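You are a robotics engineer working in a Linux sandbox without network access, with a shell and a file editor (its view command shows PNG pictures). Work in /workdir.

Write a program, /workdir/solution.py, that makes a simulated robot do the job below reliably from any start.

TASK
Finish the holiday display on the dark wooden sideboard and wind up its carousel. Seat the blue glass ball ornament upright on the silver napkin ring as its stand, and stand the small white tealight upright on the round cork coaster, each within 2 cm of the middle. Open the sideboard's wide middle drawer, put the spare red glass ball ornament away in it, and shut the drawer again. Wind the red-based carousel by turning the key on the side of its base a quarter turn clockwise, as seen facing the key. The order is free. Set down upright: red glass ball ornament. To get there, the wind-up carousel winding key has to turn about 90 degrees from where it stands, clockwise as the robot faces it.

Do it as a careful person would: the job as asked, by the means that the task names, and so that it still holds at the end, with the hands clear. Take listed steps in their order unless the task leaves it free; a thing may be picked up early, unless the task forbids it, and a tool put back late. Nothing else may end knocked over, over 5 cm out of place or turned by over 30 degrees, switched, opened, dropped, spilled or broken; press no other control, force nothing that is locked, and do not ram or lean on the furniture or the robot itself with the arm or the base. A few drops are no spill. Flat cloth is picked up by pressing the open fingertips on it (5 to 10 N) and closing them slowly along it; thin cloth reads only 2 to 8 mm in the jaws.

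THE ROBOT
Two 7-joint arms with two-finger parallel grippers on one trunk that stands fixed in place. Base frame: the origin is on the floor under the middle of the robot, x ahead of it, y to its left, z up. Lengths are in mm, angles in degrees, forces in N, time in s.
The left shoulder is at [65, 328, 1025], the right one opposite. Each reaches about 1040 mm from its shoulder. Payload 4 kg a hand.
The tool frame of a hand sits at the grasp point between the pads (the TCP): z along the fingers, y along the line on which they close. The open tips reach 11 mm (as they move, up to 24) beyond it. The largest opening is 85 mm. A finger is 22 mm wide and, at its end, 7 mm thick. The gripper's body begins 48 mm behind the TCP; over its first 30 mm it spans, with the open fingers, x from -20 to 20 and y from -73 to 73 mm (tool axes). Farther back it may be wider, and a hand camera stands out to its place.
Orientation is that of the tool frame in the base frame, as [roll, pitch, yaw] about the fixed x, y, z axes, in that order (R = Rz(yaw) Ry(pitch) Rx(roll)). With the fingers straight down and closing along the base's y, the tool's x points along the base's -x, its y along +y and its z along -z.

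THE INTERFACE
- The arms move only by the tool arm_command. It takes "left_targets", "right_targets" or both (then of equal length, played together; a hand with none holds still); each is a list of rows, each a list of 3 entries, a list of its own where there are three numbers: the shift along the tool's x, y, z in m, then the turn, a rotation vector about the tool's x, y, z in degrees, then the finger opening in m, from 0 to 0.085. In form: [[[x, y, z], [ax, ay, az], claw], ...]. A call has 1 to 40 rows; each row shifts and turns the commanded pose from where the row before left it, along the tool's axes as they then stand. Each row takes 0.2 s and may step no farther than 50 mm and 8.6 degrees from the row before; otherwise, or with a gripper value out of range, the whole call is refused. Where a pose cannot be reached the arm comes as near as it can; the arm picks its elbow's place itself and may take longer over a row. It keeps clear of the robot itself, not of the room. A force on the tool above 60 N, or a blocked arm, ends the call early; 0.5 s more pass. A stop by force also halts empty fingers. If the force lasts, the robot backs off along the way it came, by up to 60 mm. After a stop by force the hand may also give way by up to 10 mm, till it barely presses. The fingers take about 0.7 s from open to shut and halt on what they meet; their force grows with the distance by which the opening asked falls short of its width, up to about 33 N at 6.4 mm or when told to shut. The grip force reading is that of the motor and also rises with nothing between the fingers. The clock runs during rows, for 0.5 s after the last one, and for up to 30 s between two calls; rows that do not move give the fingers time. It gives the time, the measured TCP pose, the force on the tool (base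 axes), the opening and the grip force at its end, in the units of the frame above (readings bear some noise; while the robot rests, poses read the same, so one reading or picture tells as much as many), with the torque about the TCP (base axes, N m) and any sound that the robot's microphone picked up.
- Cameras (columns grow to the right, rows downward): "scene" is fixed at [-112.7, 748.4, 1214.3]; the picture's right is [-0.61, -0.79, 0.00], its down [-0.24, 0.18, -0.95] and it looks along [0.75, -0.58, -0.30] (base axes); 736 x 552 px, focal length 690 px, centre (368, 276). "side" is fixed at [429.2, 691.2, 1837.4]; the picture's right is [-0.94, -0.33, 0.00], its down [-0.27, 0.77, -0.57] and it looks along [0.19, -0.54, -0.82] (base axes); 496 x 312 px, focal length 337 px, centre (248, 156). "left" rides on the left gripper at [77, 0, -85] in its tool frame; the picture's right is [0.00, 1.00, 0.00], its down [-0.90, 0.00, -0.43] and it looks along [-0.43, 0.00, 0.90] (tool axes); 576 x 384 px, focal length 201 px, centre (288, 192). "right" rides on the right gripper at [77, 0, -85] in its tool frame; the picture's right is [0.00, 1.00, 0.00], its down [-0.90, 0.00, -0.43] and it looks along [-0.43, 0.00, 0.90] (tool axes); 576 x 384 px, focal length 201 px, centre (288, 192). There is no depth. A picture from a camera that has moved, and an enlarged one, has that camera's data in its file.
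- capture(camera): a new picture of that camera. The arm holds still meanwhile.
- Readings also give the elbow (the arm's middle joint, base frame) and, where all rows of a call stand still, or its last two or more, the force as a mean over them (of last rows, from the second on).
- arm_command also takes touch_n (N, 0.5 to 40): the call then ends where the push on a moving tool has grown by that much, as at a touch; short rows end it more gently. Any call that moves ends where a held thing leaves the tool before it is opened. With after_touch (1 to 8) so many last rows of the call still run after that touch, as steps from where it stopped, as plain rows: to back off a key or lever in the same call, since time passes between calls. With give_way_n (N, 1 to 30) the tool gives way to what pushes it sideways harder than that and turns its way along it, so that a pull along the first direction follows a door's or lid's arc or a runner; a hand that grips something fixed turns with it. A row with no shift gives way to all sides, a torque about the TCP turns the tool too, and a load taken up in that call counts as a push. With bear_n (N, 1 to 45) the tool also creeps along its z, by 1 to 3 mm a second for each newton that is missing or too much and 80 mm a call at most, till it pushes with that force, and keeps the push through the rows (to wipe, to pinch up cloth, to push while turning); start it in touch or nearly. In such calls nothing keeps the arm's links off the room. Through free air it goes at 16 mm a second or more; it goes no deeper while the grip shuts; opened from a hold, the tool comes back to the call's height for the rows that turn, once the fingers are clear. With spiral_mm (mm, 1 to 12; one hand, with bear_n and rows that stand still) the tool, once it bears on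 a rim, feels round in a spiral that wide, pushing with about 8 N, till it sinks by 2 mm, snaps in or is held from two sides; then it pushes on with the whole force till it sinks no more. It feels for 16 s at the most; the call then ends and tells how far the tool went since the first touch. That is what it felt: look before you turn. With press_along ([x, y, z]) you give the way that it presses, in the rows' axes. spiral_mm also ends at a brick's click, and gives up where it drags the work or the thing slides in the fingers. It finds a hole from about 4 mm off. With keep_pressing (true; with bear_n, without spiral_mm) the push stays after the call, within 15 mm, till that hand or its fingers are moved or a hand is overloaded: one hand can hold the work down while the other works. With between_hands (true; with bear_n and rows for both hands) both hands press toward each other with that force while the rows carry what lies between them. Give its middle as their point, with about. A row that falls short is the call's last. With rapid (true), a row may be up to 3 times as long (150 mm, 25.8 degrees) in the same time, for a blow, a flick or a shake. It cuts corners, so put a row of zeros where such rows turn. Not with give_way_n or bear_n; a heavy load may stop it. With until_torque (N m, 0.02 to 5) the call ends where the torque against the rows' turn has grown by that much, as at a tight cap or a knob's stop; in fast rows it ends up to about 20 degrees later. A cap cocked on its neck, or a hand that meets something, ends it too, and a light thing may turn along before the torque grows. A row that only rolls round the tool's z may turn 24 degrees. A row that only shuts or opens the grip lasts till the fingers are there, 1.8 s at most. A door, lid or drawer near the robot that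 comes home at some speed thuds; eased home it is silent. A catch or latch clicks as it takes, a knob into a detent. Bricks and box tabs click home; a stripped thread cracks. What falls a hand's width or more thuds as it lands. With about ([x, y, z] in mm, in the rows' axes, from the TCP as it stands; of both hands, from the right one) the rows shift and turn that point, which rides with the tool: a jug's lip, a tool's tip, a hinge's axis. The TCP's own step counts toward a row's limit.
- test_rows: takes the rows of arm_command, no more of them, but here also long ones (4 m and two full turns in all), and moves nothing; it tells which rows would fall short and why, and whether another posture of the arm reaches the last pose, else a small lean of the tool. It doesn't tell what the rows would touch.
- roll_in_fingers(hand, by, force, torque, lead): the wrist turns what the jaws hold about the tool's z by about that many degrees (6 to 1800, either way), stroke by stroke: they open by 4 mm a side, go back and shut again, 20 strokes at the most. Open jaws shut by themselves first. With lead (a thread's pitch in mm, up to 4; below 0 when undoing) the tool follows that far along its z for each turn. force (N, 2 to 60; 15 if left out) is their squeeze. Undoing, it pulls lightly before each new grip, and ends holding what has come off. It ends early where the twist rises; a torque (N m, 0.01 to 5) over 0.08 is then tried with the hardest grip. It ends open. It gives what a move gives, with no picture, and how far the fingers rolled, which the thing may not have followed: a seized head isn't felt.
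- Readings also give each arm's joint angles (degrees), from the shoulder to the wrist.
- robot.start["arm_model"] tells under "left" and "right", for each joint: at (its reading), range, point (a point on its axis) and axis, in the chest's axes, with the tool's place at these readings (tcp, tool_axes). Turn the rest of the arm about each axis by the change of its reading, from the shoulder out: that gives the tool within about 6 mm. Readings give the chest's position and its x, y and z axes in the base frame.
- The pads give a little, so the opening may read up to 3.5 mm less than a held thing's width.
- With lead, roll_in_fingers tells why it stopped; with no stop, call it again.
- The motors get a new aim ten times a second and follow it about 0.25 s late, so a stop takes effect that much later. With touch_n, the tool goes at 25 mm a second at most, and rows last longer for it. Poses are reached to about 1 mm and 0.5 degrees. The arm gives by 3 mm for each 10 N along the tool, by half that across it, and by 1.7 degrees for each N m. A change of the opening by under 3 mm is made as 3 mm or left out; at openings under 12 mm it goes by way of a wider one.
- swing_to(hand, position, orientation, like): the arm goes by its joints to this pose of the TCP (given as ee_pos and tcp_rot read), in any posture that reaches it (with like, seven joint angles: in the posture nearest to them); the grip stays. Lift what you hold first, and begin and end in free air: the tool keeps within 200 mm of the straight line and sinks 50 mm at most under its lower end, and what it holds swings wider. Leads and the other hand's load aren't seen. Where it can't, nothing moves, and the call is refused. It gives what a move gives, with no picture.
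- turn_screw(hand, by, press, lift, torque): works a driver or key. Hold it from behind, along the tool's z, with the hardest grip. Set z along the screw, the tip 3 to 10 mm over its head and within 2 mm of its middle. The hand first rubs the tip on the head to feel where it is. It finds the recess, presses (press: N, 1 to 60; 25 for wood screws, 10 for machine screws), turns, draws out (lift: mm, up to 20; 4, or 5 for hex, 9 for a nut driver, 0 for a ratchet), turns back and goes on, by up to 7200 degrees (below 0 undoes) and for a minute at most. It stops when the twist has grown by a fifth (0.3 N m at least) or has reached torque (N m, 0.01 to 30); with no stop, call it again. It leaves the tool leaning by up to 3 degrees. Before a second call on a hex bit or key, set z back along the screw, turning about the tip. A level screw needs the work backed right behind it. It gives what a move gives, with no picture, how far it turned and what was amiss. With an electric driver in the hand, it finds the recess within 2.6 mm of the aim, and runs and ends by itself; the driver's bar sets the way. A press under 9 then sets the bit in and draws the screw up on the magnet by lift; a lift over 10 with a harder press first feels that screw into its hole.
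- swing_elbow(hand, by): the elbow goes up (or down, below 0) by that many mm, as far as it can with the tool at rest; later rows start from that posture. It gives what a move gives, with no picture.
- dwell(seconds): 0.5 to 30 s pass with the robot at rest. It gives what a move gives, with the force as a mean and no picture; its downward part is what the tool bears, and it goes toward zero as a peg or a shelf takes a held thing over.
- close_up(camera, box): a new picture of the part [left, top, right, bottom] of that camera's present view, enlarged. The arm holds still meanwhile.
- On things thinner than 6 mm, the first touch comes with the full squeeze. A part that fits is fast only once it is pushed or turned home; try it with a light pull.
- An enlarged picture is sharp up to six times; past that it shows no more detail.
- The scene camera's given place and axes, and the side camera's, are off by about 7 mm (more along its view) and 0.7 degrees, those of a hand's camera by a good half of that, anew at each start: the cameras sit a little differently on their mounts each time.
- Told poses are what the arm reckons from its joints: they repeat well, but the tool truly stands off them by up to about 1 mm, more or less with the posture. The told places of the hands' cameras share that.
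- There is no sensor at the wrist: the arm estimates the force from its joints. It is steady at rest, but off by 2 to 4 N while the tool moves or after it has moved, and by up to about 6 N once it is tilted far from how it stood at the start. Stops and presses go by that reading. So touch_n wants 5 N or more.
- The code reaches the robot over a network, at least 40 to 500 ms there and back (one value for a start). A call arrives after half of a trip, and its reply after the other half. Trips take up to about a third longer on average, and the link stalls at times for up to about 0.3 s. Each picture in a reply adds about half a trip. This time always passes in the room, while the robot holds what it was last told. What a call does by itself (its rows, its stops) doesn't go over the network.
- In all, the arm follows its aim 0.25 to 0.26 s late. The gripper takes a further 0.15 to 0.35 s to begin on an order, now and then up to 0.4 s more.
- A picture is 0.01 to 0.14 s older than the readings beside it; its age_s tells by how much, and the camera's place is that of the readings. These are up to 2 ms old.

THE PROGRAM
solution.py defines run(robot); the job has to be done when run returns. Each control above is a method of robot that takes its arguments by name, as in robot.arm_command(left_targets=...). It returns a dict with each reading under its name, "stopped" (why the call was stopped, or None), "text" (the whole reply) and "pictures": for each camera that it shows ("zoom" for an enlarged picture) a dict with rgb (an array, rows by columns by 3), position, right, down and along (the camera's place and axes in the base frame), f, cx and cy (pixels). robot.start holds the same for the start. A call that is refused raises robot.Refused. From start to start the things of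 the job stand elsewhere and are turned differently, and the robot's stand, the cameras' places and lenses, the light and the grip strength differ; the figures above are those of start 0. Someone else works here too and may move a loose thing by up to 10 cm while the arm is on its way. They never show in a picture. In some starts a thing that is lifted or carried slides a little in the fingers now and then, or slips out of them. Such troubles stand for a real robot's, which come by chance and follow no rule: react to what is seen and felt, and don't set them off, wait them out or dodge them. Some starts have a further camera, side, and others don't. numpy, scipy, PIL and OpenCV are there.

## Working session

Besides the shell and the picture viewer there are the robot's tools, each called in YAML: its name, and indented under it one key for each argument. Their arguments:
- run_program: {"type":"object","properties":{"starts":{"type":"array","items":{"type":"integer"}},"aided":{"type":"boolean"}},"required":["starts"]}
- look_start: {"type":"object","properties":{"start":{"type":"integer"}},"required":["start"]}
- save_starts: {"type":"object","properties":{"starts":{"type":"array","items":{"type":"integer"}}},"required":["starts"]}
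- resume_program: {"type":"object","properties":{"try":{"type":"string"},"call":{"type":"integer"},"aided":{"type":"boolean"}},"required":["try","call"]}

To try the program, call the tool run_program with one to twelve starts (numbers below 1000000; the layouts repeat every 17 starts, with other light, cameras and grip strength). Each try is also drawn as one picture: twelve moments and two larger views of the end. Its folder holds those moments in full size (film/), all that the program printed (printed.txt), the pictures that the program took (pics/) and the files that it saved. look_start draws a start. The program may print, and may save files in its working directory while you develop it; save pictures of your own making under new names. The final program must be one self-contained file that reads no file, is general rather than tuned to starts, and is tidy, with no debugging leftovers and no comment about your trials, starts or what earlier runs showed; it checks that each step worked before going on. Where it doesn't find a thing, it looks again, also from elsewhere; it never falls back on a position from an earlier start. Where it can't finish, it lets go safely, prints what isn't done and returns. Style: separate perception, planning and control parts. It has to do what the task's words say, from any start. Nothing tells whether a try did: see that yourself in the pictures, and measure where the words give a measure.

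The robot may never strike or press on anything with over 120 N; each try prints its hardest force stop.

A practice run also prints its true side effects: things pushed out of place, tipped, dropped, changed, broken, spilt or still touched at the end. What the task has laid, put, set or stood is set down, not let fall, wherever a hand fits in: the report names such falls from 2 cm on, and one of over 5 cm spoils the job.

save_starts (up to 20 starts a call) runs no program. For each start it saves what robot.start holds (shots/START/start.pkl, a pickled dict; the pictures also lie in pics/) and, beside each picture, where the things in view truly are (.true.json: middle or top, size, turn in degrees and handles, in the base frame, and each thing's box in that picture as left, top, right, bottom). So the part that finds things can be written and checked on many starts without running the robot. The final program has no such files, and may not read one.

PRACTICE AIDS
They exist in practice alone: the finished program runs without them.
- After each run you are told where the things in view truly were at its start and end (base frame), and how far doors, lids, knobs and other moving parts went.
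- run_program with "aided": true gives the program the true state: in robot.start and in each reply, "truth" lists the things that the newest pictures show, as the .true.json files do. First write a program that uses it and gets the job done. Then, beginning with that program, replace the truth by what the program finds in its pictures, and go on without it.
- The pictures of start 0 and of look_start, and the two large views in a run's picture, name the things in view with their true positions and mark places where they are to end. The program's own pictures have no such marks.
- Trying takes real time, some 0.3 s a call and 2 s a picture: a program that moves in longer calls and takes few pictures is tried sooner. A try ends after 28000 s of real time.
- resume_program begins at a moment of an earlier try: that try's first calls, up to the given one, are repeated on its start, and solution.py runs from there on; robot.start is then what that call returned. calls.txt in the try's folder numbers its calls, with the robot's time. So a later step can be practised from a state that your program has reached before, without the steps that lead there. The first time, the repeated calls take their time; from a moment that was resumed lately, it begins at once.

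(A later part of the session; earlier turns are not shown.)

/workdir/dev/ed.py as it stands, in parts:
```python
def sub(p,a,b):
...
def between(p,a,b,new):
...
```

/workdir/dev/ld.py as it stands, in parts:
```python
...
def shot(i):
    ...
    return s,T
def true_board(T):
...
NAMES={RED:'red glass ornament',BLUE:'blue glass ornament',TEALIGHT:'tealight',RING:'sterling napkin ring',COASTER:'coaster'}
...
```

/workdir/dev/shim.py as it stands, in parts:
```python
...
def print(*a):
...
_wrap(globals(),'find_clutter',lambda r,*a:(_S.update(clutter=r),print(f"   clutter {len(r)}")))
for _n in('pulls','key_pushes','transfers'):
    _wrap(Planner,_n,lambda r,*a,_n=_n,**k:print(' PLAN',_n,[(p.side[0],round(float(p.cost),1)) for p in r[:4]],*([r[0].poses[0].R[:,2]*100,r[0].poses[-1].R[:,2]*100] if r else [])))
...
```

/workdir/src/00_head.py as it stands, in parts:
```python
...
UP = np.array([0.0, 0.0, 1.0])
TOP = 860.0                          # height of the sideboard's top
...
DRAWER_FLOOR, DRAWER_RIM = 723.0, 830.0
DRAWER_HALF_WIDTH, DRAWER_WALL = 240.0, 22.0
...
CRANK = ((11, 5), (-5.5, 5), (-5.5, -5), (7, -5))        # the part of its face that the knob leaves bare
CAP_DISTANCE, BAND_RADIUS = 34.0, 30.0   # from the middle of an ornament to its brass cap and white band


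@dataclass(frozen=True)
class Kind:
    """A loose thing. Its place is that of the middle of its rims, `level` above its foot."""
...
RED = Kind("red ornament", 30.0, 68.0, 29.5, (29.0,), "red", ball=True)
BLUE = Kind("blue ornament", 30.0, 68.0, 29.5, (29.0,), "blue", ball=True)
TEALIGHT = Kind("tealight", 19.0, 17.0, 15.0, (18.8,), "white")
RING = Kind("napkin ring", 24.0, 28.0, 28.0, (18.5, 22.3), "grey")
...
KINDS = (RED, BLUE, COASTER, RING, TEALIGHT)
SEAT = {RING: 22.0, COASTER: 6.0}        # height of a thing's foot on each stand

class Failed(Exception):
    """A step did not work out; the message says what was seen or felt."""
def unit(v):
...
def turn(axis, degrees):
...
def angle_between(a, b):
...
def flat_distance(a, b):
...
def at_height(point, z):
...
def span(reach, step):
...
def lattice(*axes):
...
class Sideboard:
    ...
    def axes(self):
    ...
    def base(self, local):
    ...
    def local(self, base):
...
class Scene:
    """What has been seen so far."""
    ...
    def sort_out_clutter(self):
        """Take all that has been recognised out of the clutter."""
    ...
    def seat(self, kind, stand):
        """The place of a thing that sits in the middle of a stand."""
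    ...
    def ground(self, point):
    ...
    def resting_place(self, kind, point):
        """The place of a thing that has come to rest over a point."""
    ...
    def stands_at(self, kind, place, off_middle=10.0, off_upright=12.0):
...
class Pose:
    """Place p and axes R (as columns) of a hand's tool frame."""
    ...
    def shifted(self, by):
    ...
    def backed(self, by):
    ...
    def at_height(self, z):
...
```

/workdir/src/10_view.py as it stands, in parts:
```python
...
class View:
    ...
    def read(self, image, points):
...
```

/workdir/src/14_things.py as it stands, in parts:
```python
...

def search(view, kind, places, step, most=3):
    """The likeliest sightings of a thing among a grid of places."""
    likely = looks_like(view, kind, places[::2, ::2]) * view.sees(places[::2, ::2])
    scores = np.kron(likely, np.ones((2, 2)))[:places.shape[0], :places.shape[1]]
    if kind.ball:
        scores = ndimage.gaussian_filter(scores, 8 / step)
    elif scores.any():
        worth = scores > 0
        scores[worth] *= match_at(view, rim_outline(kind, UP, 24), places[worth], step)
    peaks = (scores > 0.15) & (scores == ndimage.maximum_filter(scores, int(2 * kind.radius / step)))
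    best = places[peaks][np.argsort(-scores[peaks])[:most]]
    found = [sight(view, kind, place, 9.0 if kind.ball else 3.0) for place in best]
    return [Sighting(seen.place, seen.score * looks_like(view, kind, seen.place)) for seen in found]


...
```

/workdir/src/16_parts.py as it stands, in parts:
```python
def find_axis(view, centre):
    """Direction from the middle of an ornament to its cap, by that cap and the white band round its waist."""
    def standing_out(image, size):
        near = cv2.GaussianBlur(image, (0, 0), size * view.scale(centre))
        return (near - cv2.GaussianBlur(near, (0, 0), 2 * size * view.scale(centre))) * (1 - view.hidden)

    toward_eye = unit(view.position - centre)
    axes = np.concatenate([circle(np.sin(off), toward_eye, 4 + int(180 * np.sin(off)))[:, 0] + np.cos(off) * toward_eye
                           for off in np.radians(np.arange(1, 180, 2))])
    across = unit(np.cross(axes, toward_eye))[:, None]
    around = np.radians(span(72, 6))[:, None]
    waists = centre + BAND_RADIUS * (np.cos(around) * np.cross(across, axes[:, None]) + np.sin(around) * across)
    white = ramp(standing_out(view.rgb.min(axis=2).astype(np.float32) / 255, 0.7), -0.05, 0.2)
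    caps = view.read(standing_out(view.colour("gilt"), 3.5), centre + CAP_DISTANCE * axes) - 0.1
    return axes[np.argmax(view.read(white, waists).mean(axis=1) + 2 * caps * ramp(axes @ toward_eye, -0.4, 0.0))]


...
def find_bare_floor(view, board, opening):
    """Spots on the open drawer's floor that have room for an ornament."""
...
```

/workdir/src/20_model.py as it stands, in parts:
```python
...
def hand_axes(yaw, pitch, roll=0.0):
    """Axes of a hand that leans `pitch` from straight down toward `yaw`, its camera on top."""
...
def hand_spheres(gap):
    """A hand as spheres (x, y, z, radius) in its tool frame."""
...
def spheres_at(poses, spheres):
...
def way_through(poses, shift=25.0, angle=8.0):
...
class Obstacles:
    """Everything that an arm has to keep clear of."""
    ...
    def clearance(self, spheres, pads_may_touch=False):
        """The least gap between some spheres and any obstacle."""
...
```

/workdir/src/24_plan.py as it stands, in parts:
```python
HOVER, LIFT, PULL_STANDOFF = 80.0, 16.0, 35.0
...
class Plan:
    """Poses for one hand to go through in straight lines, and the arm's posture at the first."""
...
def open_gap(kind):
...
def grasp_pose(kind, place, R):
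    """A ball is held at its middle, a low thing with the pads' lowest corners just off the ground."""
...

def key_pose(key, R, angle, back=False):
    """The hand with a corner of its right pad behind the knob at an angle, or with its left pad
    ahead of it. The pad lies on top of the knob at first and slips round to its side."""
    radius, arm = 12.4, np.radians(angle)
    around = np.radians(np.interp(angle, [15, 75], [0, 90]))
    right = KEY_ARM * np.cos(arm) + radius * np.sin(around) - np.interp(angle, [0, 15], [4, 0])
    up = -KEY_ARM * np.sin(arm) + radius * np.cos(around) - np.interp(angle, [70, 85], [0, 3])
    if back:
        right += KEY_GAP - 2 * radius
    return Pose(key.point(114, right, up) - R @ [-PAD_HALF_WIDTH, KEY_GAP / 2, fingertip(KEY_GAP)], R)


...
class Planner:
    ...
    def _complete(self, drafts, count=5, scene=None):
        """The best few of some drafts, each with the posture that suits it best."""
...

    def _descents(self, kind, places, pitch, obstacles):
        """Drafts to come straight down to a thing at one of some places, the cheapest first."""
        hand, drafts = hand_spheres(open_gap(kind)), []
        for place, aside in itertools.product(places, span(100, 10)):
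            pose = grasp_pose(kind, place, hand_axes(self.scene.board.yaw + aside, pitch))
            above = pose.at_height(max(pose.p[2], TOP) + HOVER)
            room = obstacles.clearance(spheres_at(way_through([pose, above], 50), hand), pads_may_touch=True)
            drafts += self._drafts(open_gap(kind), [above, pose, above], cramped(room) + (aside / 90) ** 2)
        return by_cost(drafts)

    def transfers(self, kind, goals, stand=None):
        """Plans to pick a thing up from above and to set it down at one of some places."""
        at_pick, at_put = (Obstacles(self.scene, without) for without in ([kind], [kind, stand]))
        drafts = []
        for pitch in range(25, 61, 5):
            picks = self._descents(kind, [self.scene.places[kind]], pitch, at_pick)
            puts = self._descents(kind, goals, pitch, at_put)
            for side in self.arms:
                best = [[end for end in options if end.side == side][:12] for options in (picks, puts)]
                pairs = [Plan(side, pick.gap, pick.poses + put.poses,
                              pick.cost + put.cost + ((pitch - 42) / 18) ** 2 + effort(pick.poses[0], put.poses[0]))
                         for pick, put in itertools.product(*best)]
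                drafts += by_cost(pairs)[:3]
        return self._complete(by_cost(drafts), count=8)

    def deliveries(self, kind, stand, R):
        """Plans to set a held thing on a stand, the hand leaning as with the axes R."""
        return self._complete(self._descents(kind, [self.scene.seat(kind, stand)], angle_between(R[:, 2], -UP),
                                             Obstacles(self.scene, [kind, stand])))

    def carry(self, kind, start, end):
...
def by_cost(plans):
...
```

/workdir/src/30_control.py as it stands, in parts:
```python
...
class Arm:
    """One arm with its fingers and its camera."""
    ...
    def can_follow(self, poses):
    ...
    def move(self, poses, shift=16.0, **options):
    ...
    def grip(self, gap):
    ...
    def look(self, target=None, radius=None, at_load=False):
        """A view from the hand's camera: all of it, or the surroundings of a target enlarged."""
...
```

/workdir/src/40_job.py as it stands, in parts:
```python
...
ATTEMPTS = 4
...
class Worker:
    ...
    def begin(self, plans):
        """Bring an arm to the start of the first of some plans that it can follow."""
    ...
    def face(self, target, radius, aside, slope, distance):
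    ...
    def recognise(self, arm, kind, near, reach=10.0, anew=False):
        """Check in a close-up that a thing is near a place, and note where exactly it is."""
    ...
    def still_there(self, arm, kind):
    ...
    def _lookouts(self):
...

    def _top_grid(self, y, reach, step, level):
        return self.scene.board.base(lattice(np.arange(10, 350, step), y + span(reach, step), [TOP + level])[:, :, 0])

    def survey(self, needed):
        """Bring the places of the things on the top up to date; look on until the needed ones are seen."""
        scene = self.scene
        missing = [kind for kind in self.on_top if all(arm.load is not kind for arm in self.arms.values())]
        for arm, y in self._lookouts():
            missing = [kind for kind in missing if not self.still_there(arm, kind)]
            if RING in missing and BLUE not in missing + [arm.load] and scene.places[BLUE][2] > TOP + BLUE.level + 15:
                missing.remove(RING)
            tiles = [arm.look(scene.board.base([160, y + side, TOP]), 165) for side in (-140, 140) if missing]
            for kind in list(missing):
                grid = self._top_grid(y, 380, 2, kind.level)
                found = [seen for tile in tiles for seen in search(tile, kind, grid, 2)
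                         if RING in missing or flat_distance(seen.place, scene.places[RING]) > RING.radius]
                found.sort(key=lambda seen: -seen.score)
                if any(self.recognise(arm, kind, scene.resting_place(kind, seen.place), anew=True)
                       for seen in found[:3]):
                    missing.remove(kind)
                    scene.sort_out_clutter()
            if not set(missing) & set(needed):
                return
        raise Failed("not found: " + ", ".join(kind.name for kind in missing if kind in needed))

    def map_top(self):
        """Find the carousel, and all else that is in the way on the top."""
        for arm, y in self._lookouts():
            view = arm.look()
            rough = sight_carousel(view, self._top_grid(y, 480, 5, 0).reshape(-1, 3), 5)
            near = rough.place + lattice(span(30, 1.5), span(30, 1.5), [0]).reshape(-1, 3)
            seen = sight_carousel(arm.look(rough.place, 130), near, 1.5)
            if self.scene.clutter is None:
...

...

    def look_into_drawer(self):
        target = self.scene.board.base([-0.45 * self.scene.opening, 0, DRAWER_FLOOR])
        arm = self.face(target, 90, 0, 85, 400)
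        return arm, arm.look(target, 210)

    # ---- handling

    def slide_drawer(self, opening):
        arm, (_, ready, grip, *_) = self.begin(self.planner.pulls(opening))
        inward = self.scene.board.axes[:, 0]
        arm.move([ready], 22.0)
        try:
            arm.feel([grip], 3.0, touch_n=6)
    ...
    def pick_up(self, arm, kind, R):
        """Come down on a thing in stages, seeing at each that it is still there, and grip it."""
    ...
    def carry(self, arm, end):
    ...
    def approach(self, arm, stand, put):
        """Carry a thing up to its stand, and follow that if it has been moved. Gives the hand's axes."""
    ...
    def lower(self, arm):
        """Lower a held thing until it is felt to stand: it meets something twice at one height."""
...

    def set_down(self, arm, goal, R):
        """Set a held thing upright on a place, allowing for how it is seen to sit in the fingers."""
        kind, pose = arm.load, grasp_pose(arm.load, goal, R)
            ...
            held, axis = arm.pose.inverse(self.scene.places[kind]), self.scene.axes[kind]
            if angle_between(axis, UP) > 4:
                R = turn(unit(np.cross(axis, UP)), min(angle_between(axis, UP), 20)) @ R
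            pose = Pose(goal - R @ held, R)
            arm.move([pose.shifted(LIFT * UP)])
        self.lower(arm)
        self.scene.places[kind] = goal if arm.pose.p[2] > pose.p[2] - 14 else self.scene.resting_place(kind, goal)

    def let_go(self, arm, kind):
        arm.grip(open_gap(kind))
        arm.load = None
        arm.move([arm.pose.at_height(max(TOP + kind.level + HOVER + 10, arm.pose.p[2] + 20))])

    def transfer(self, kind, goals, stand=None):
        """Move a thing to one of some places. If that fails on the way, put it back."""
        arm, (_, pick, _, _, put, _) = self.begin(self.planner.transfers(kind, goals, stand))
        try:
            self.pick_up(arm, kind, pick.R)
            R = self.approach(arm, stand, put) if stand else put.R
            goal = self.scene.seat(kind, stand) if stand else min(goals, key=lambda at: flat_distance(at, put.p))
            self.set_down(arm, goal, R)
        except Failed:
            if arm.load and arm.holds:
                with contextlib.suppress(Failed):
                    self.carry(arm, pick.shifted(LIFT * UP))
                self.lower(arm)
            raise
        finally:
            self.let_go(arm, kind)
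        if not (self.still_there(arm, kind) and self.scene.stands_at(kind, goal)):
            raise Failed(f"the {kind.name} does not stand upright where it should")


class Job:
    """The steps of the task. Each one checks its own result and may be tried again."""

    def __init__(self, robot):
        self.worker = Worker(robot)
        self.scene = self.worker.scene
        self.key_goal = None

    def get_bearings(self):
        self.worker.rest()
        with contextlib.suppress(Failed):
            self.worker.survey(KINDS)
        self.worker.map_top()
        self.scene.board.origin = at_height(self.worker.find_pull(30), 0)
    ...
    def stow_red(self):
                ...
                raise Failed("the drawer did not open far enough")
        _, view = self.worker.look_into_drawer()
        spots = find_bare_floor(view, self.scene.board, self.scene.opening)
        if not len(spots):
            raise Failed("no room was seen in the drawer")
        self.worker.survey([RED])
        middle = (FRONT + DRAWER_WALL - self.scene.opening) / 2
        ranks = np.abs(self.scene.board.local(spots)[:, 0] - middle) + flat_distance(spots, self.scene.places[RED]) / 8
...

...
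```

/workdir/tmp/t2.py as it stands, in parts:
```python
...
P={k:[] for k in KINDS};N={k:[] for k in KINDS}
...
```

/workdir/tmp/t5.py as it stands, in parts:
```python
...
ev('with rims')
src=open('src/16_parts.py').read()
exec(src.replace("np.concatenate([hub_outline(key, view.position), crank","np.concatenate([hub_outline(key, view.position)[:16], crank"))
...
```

View /workdir/tmp/a.png

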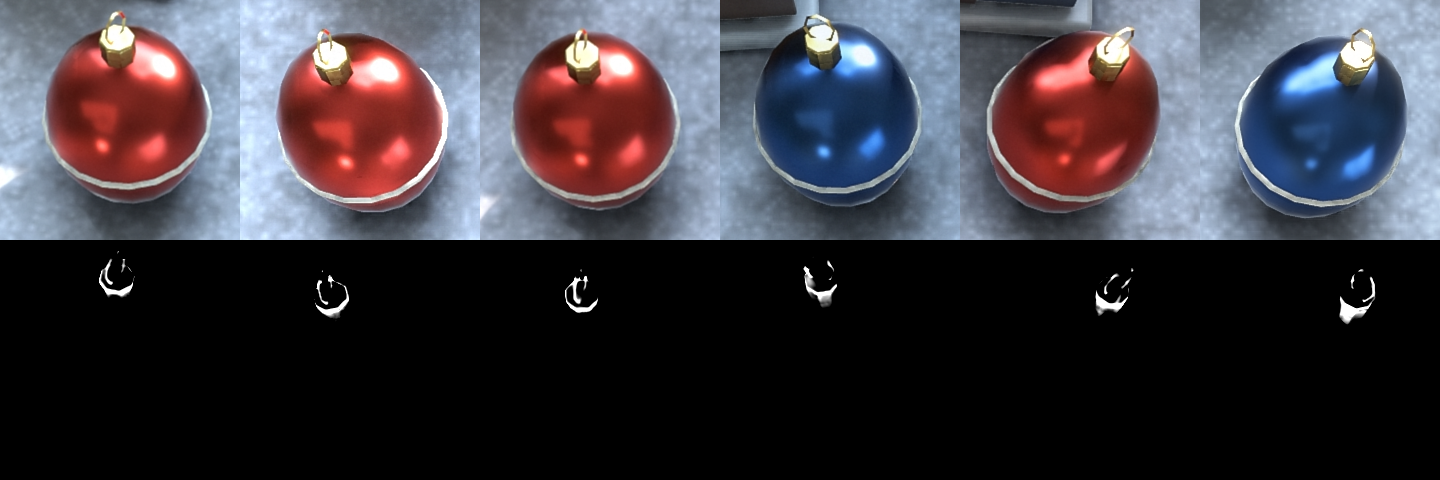

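```bash
cd /workdir && python3 - <<'E'
exec(open('dev/ed.py').read())
sub('src/16_parts.py','CAP_DISTANCE * axes) - 0.1','CAP_DISTANCE * axes) - 0.03')
p='src/00_head.py'
sub(p,'= 34.0, 30.0','= 33.0, 30.0')
sub(p,'''SEAT = {''','''RESTING_TILTS = np.array([0, 37, 73, 111, 135])      # an ornament lies still at these
SEAT = {''')
p='src/24_plan.py'
sub(p,'''    def _descents(self, kind, places, pitch, obstacles):
        """Drafts to come straight down to a thing at one of some places, the cheapest first."""
        hand, drafts = hand_spheres(open_gap(kind)), []
        for place, aside in itertools.product(places, span(100, 10)):
            pose = grasp_pose(kind, place, hand_axes(self.scene.board.yaw + aside, pitch))
            above = pose.at_height(max(pose.p[2], TOP) + HOVER)
            room = obstacles.clearance(spheres_at(way_through([pose, above], 50), hand), pads_may_touch=True)
''','''    def _descents(self, kind, places, obstacles, pitch, roll=0.0):
        """Drafts to come straight down to a thing at one of some places, the cheapest first."""
        hand, drafts = hand_spheres(open_gap(kind)), []
        for place, aside in itertools.product(places, span(100, 10)):
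            pose = grasp_pose(kind, place, hand_axes(self.scene.board.yaw + aside, pitch, roll))
            above = pose.at_height(max(pose.p[2], TOP) + HOVER)
            room = obstacles.clearance(spheres_at(way_through([pose, above], 50), hand), pads_may_touch=not roll)
''')
sub(p,'''            picks = self._descents(kind, [self.scene.places[kind]], pitch, at_pick)
            puts = self._descents(kind, goals, pitch, at_put)
''','''            picks = self._descents(kind, [self.scene.places[kind]], at_pick, pitch)
            puts = self._descents(kind, goals, at_put, pitch)
''')
sub(p,'''        return self._complete(self._descents(kind, [self.scene.seat(kind, stand)], angle_between(R[:, 2], -UP),
                                             Obstacles(self.scene, [kind, stand])))
''','''        obstacles, pitch = Obstacles(self.scene, [kind, stand]), angle_between(R[:, 2], -UP)
        return self._complete(self._descents(kind, [self.scene.seat(kind, stand)], obstacles, pitch))

    def rightings(self, kind):
        """Plans to lift an ornament that lies tilted, turn it toward upright and set it down again."""
        obstacles, axis = Obstacles(self.scene, [kind]), self.scene.axes[kind]
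        ends = [end for pitch, roll in itertools.product(range(0, 61, 12), span(36, 12))
                for end in self._descents(kind, [self.scene.places[kind]], obstacles, pitch, roll)]
        hands, drafts = np.array([end.poses[0].R for end in ends]), []
        for pick, R in zip(ends, hands):
            tilts = angle_between(hands @ R.T @ axis, UP)
            costs = (np.array([end.cost if end.side == pick.side else np.inf for end in ends]) + pick.cost
                     + tilts / 6 + ((tilts - resting_tilt(tilts)) / 5) ** 2 + np.sum((hands - R) ** 2, axis=(1, 2)))
            costs[tilts > angle_between(axis, UP) - 15] = np.inf
            if abs(axis @ R[:, 1]) < 0.8 and costs.min() < np.inf:
                drafts.append(Plan(pick.side, pick.gap, pick.poses + ends[costs.argmin()].poses, costs.min()))
        return self._complete(by_cost(drafts), count=8)
''')
sub(p,'''def key_pose(''','''def resting_tilt(tilt):
    return RESTING_TILTS[np.abs(np.subtract.outer(tilt, RESTING_TILTS)).argmin(axis=-1)]


def key_pose(''')
p='src/40_job.py'
between(p,'    def survey(','    def map_top(','''    def find_anew(self, arm, kind, views, grid):
        """Search some views for a thing among a grid of places, and check the likeliest in close-ups."""
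        ring = self.scene.places.get(RING) if kind is TEALIGHT else None
        found = [seen for view in views for seen in search(view, kind, grid + kind.level * UP)
                 if ring is None or flat_distance(seen.place, ring) > RING.radius]
        found.sort(key=lambda seen: -seen.score)
        return any(self.recognise(arm, kind, self.scene.resting_place(kind, seen.place), anew=True)
                   for seen in found[:3])

    def survey(self, needed):
        """Bring the places of the things on the top up to date; look on until the needed ones are seen."""
        scene, seen = self.scene, set()

        def missing():
            for kind in self.on_top:
                covered = kind is RING and BLUE in seen and scene.places[BLUE][2] > TOP + BLUE.level + SEAT[RING] - 1
                if not (kind in seen or kind is arm.load or covered):
                    yield kind

        for arm, y in self._lookouts():
            seen.update(kind for kind in missing() if self.still_there(arm, kind))
            tiles = [arm.look(scene.board.base([160, y + side, TOP]), 165) for side in (-140, 140) if any(missing())]
            seen.update(kind for kind in missing() if self.find_anew(arm, kind, tiles, self._top_grid(y, 380)))
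            scene.sort_out_clutter()
            if set(needed).isdisjoint(missing()):
                return
        raise Failed("not found: " + ", ".join(kind.name for kind in needed if kind not in seen))

''')
sub(p,'''    def _top_grid(self, y, reach, step, level):
        return self.scene.board.base(lattice(np.arange(10, 350, step), y + span(reach, step), [TOP + level])[:, :, 0])''',
'''    def _top_grid(self, y, reach, step=SEARCH_STEP):
        return self.scene.board.base(lattice(np.arange(4, 360, step), y + span(reach, step), [TOP])[:, :, 0])''')
sub(p,'self._top_grid(y, 480, 5, 0)','self._top_grid(y, 480, 5)')
between(p,'    def look_into_drawer(','    # ---- handling','''    def look_into_drawer(self):
        """Spots that have room for an ornament, and whether the red one is already in there."""
        board, opening = self.scene.board, self.scene.opening
        target = board.base([-0.45 * opening, 0, DRAWER_FLOOR])
        arm = self.face(target, 90, 0, 85, 400)
        view = arm.look(target, 210)
        floor = lattice(np.arange(-opening, 0, SEARCH_STEP), span(DRAWER_HALF_WIDTH, SEARCH_STEP), [DRAWER_FLOOR])
        inside = RED in self.scene.places and self.scene.ground(self.scene.places[RED]) < TOP
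        return (find_bare_floor(view, board, opening),
                inside and self.still_there(arm, RED) or self.find_anew(arm, RED, [view], board.base(floor[:, :, 0])))

''')
sub(p,'def set_down(self, arm, goal, R):','def set_down(self, arm, goal, R, tilt):')
sub(p,'Set a held thing upright on a place, allowing','Set a held thing on a place at a tilt, allowing')
sub(p,'''            if angle_between(axis, UP) > 4:
                R = turn(unit(np.cross(axis, UP)), min(angle_between(axis, UP), 20)) @ R
            pose = Pose(goal - R @ held, R)
            arm.move([pose.shifted(LIFT * UP)])
''','''            if abs(angle_between(axis, UP) - tilt) > 4:
                R = turn(unit(np.cross(axis, UP)), np.clip(angle_between(axis, UP) - tilt, -15, 15)) @ R
            if arm.can_follow([Pose(goal - R @ held + LIFT * UP, R)]):
                pose = Pose(goal - R @ held, R)
                arm.move([pose.shifted(LIFT * UP)])
''')
between(p,'    def let_go(','class Job','''    def let_go(self, arm, kind):
        arm.grip(open_gap(kind))
        arm.load = None
        above = arm.pose.at_height(max(TOP + kind.level + HOVER + 10, arm.pose.p[2] + 20))
        arm.move([above if arm.can_follow([above]) else arm.pose.backed(HOVER).at_height(above.p[2])])

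    def handle(self, kind, plans, goals, stand=None):
        """Pick a thing up and set it down by one of some plans. If that fails on the way, put it back."""
        arm, (_, pick, _, _, put, _) = self.begin(plans)
        tilt = resting_tilt(angle_between(put.R @ pick.R.T @ self.scene.axes[kind], UP))
        try:
            self.pick_up(arm, kind, pick.R)
            R = self.approach(arm, stand, put) if stand else put.R
            goal = self.scene.seat(kind, stand) if stand else min(goals, key=lambda at: flat_distance(at, put.p))
            self.set_down(arm, goal, R, tilt)
        except Failed:
            if arm.load and arm.holds:
                with contextlib.suppress(Failed):
                    self.carry(arm, pick.shifted(LIFT * UP))
                self.lower(arm)
            raise
        finally:
            self.let_go(arm, kind)
        if not self.still_there(arm, kind):
            raise Failed(f"the {kind.name} is not seen where it was set down")
        return goal

    def transfer(self, kind, goals, stand=None):
        """Stand a thing upright at one of some places."""
        for _ in range(ATTEMPTS):
            if resting_tilt(angle_between(self.scene.axes[kind], UP)) > 0:
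                self.handle(kind, self.planner.rightings(kind), [self.scene.places[kind]])
        goal = self.handle(kind, self.planner.transfers(kind, goals, stand), goals, stand)
        if not self.scene.stands_at(kind, goal):
            raise Failed(f"the {kind.name} does not stand upright where it should")


''')
sub(p,'''        _, view = self.worker.look_into_drawer()
        spots = find_bare_floor(view, self.scene.board, self.scene.opening)
''','''        spots, inside = self.worker.look_into_drawer()
''')
sub(p,'''        self.worker.survey([RED])
''','''        if not inside:
            self.worker.survey([RED])
''')
p='src/14_things.py'
sub(p,'def search(view, kind, places, step, most=3):','def search(view, kind, places, step=SEARCH_STEP):')
sub(p,'[:most]','[:3]')
sub(p,'@dataclass\nclass Sighting','SEARCH_STEP = 2.0\n\n\n@dataclass\nclass Sighting')
sub('dev/shim.py',"'transfers')","'transfers','rightings','deliveries')")
E
cat dev/t_plan.py
```

```text
from ld import *
class Fake:
    Refused=KeyError
    def __init__(s,start): s.start=start
def desc(pl,b):
    if not pl: return 'NONE'
    p=pl[0]; e=lambda P:(Rotation.from_matrix(b.axes.T@P.R@turn(UP,180)).as_euler('ZYZ',degrees=True)*[1,-1,1]+[0,180,0]).round().astype(int)
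    return f"{p.side[0]} c{p.cost:.1f} {e(p.poses[0])}"+(f"{e(p.poses[-1])}" if len(p.poses)==6 else '')+f" q{p.posture.round().astype(int)}"
LIM=float(sys.argv[1])
for i in map(int,sys.argv[2:]):
    s,T=shot(i); b=true_board(T); r=Fake(s); arms={h:Arm(r,h) for h in('left','right')}
    sc=Scene(b); P=Planner(sc,arms); print('==',i,b.origin)
    def go(tag,f):
        t=time.time(); pl=f(); t=time.time()-t
        if not pl: print(tag,'NONE'); return
        p=pl[0]; a=arms[p.side]
        for o in arms.values():
            if o is not a and not o.resting and tag!='rest': go('rest',lambda:P.rest(o.side))
        t2=time.time()
        try: ro=P.route(a,p.posture)
        except Failed: ro=None
        t2=time.time()-t2
        q=a.limb.follow(p.posture,way_through(p.poses))
        if (tag in('key','open','shut','red','tea','blue') and (p.cost>LIM)) or ro is None or len(ro)>4: print(f'{tag:7s}',desc(pl,b),'route',None if ro is None else len(ro),'dq',round(np.abs(p.posture-a.joints).max()),'q6min',round(np.abs(q[:,5]).min()),f'{t:.1f}+{t2:.1f}s')
        a.reading={**a.reading,p.side+'_joint angles':q[-1]}; a.resting=tag=='rest'; a.gap=p.gap
    go('rest',lambda:P.rest('left')); go('rest',lambda:P.rest('right'))
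    go('vpull',lambda:P.views(b.base(PULL),60,b.yaw,38,210))
    y=b.local(np.zeros(3))[1]+190
    over=lambda:go('over',lambda:P.views(b.base([190,y,TOP]),200,b.yaw,60,420))
    over()
    sc.places={k:at_height(T[n]['centre'],TOP+k.level) for k,n in NAMES.items()}; sc.carousel=b.base([135,-495,TOP]); sc.clutter=b.base(lattice([300.],span(500,10),np.arange(860,1000,10)).reshape(-1,3))
    key=Key(sc.carousel,b.yaw,0)
    go('vkey',lambda:P.views(key.point(95),55,b.yaw,45,200)); go('key',lambda:P.key_pushes(key,90))
    a=arms['right']; a.reading['right_joint angles']=a.limb.follow(a.joints,[a.limb.forward(a.joints)[0].shifted(z*UP) for z in(20,40,70)])[-1]
    go('open',lambda:P.pulls(240)); sc.opening=240
    go('vpull',lambda:P.views(b.base(PULL-[240,0,0]),60,b.yaw,38,210))
    go('vdraw',lambda:P.views(b.base([-108,0,723]),90,b.yaw,85,400)); over()
    go('red',lambda:P.transfers(RED,[b.base([x,y,723+29.5]) for x in(-90,-105) for y in(-160,-180)])); del sc.places[RED]
    go('shut',lambda:P.pulls(0)); sc.opening=0
    go('tea',lambda:P.transfers(TEALIGHT,[at_height(sc.places[COASTER],TOP+21)],COASTER)); sc.places[TEALIGHT]=at_height(sc.places[COASTER],TOP+21)
    go('blue',lambda:P.transfers(BLUE,[at_height(sc.places[RING],TOP+55.5)],RING))
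```

```bash
cd /workdir && cat > dev/t_right.py <<'E'
from ld import *
class Fake:
    Refused=KeyError
    def __init__(s,start): s.start=start
for i in map(int,sys.argv[1:]):
    s,T=shot(i); b=true_board(T); r=Fake(s); arms={h:Arm(r,h) for h in('left','right')}
    sc=Scene(b); P=Planner(sc,arms)
    sc.places={k:at_height(T[n]['centre'],TOP+k.level) for k,n in NAMES.items()}; sc.carousel=b.base([135,-495,TOP])
    sc.clutter=pickle.load(open(f'runs/010_start{i}/log.pkl','rb'))['clutter']; sc.sort_out_clutter()
    for tag,k in (('red',RED),('blue',BLUE),('drawer',RED)):
        sc.opening=240 if k is RED else 0
        if tag=='drawer': sc.places[k]=b.base([-95,-140,752.5])
        out=[];t=time.time();n=0
        for tilt,az in [(37,0),(37,90),(37,180),(37,270),(135,20),(135,110),(111,200),(73,300)]:
            sc.axes[k]=turn(UP,az+b.yaw)@turn([0,1,0],tilt)@UP; seq=[tilt]
            for _ in range(5):
                pl=P.rightings(k); n+=1
                if not pl: seq.append('X'); break
                sc.axes[k]=pl[0].poses[-1].R@pl[0].poses[0].R.T@sc.axes[k]; seq.append(round(angle_between(sc.axes[k],UP)))
                if seq[-1]<18: break
            out.append('>'.join(map(str,seq)))
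        print(i,tag,b.local(sc.places[k])[:2].round(),*out,f'{(time.time()-t)/n:.1f}s')
E
(PYTHONPATH=dev OMP_NUM_THREADS=1 python3 dev/t_right.py 1 2 4 > tmp/o1 & PYTHONPATH=dev OMP_NUM_THREADS=1 python3 dev/t_right.py 9 11 5 > tmp/o2; wait); cat tmp/o1 tmp/o2
```

```text
Traceback (most recent call last):
Traceback (most recent call last):
  File "/workdir/dev/t_right.py", line 1, in <module>
    from ld import *
  File "/workdir/dev/ld.py", line 3, in <module>
    exec(''.join(open(f).read() for f in sorted(glob.glob('/workdir/src/*.py'))))
    ~~~~^^^^^^^^^^^^^^^^^^^^^^^^^^^^^^^^^^^^^^^^^^^^^^^^^^^^^^^^^^^^^^^^^^^^^^^^^
  File "<string>", line 13, in <module>
ModuleNotFoundError: No module named 'cv2'
  File "/workdir/dev/t_right.py", line 1, in <module>
    from ld import *
  File "/workdir/dev/ld.py", line 3, in <module>
    exec(''.join(open(f).read() for f in sorted(glob.glob('/workdir/src/*.py'))))
    ~~~~^^^^^^^^^^^^^^^^^^^^^^^^^^^^^^^^^^^^^^^^^^^^^^^^^^^^^^^^^^^^^^^^^^^^^^^^^
  File "<string>", line 13, in <module>
ModuleNotFoundError: No module named 'cv2'
```

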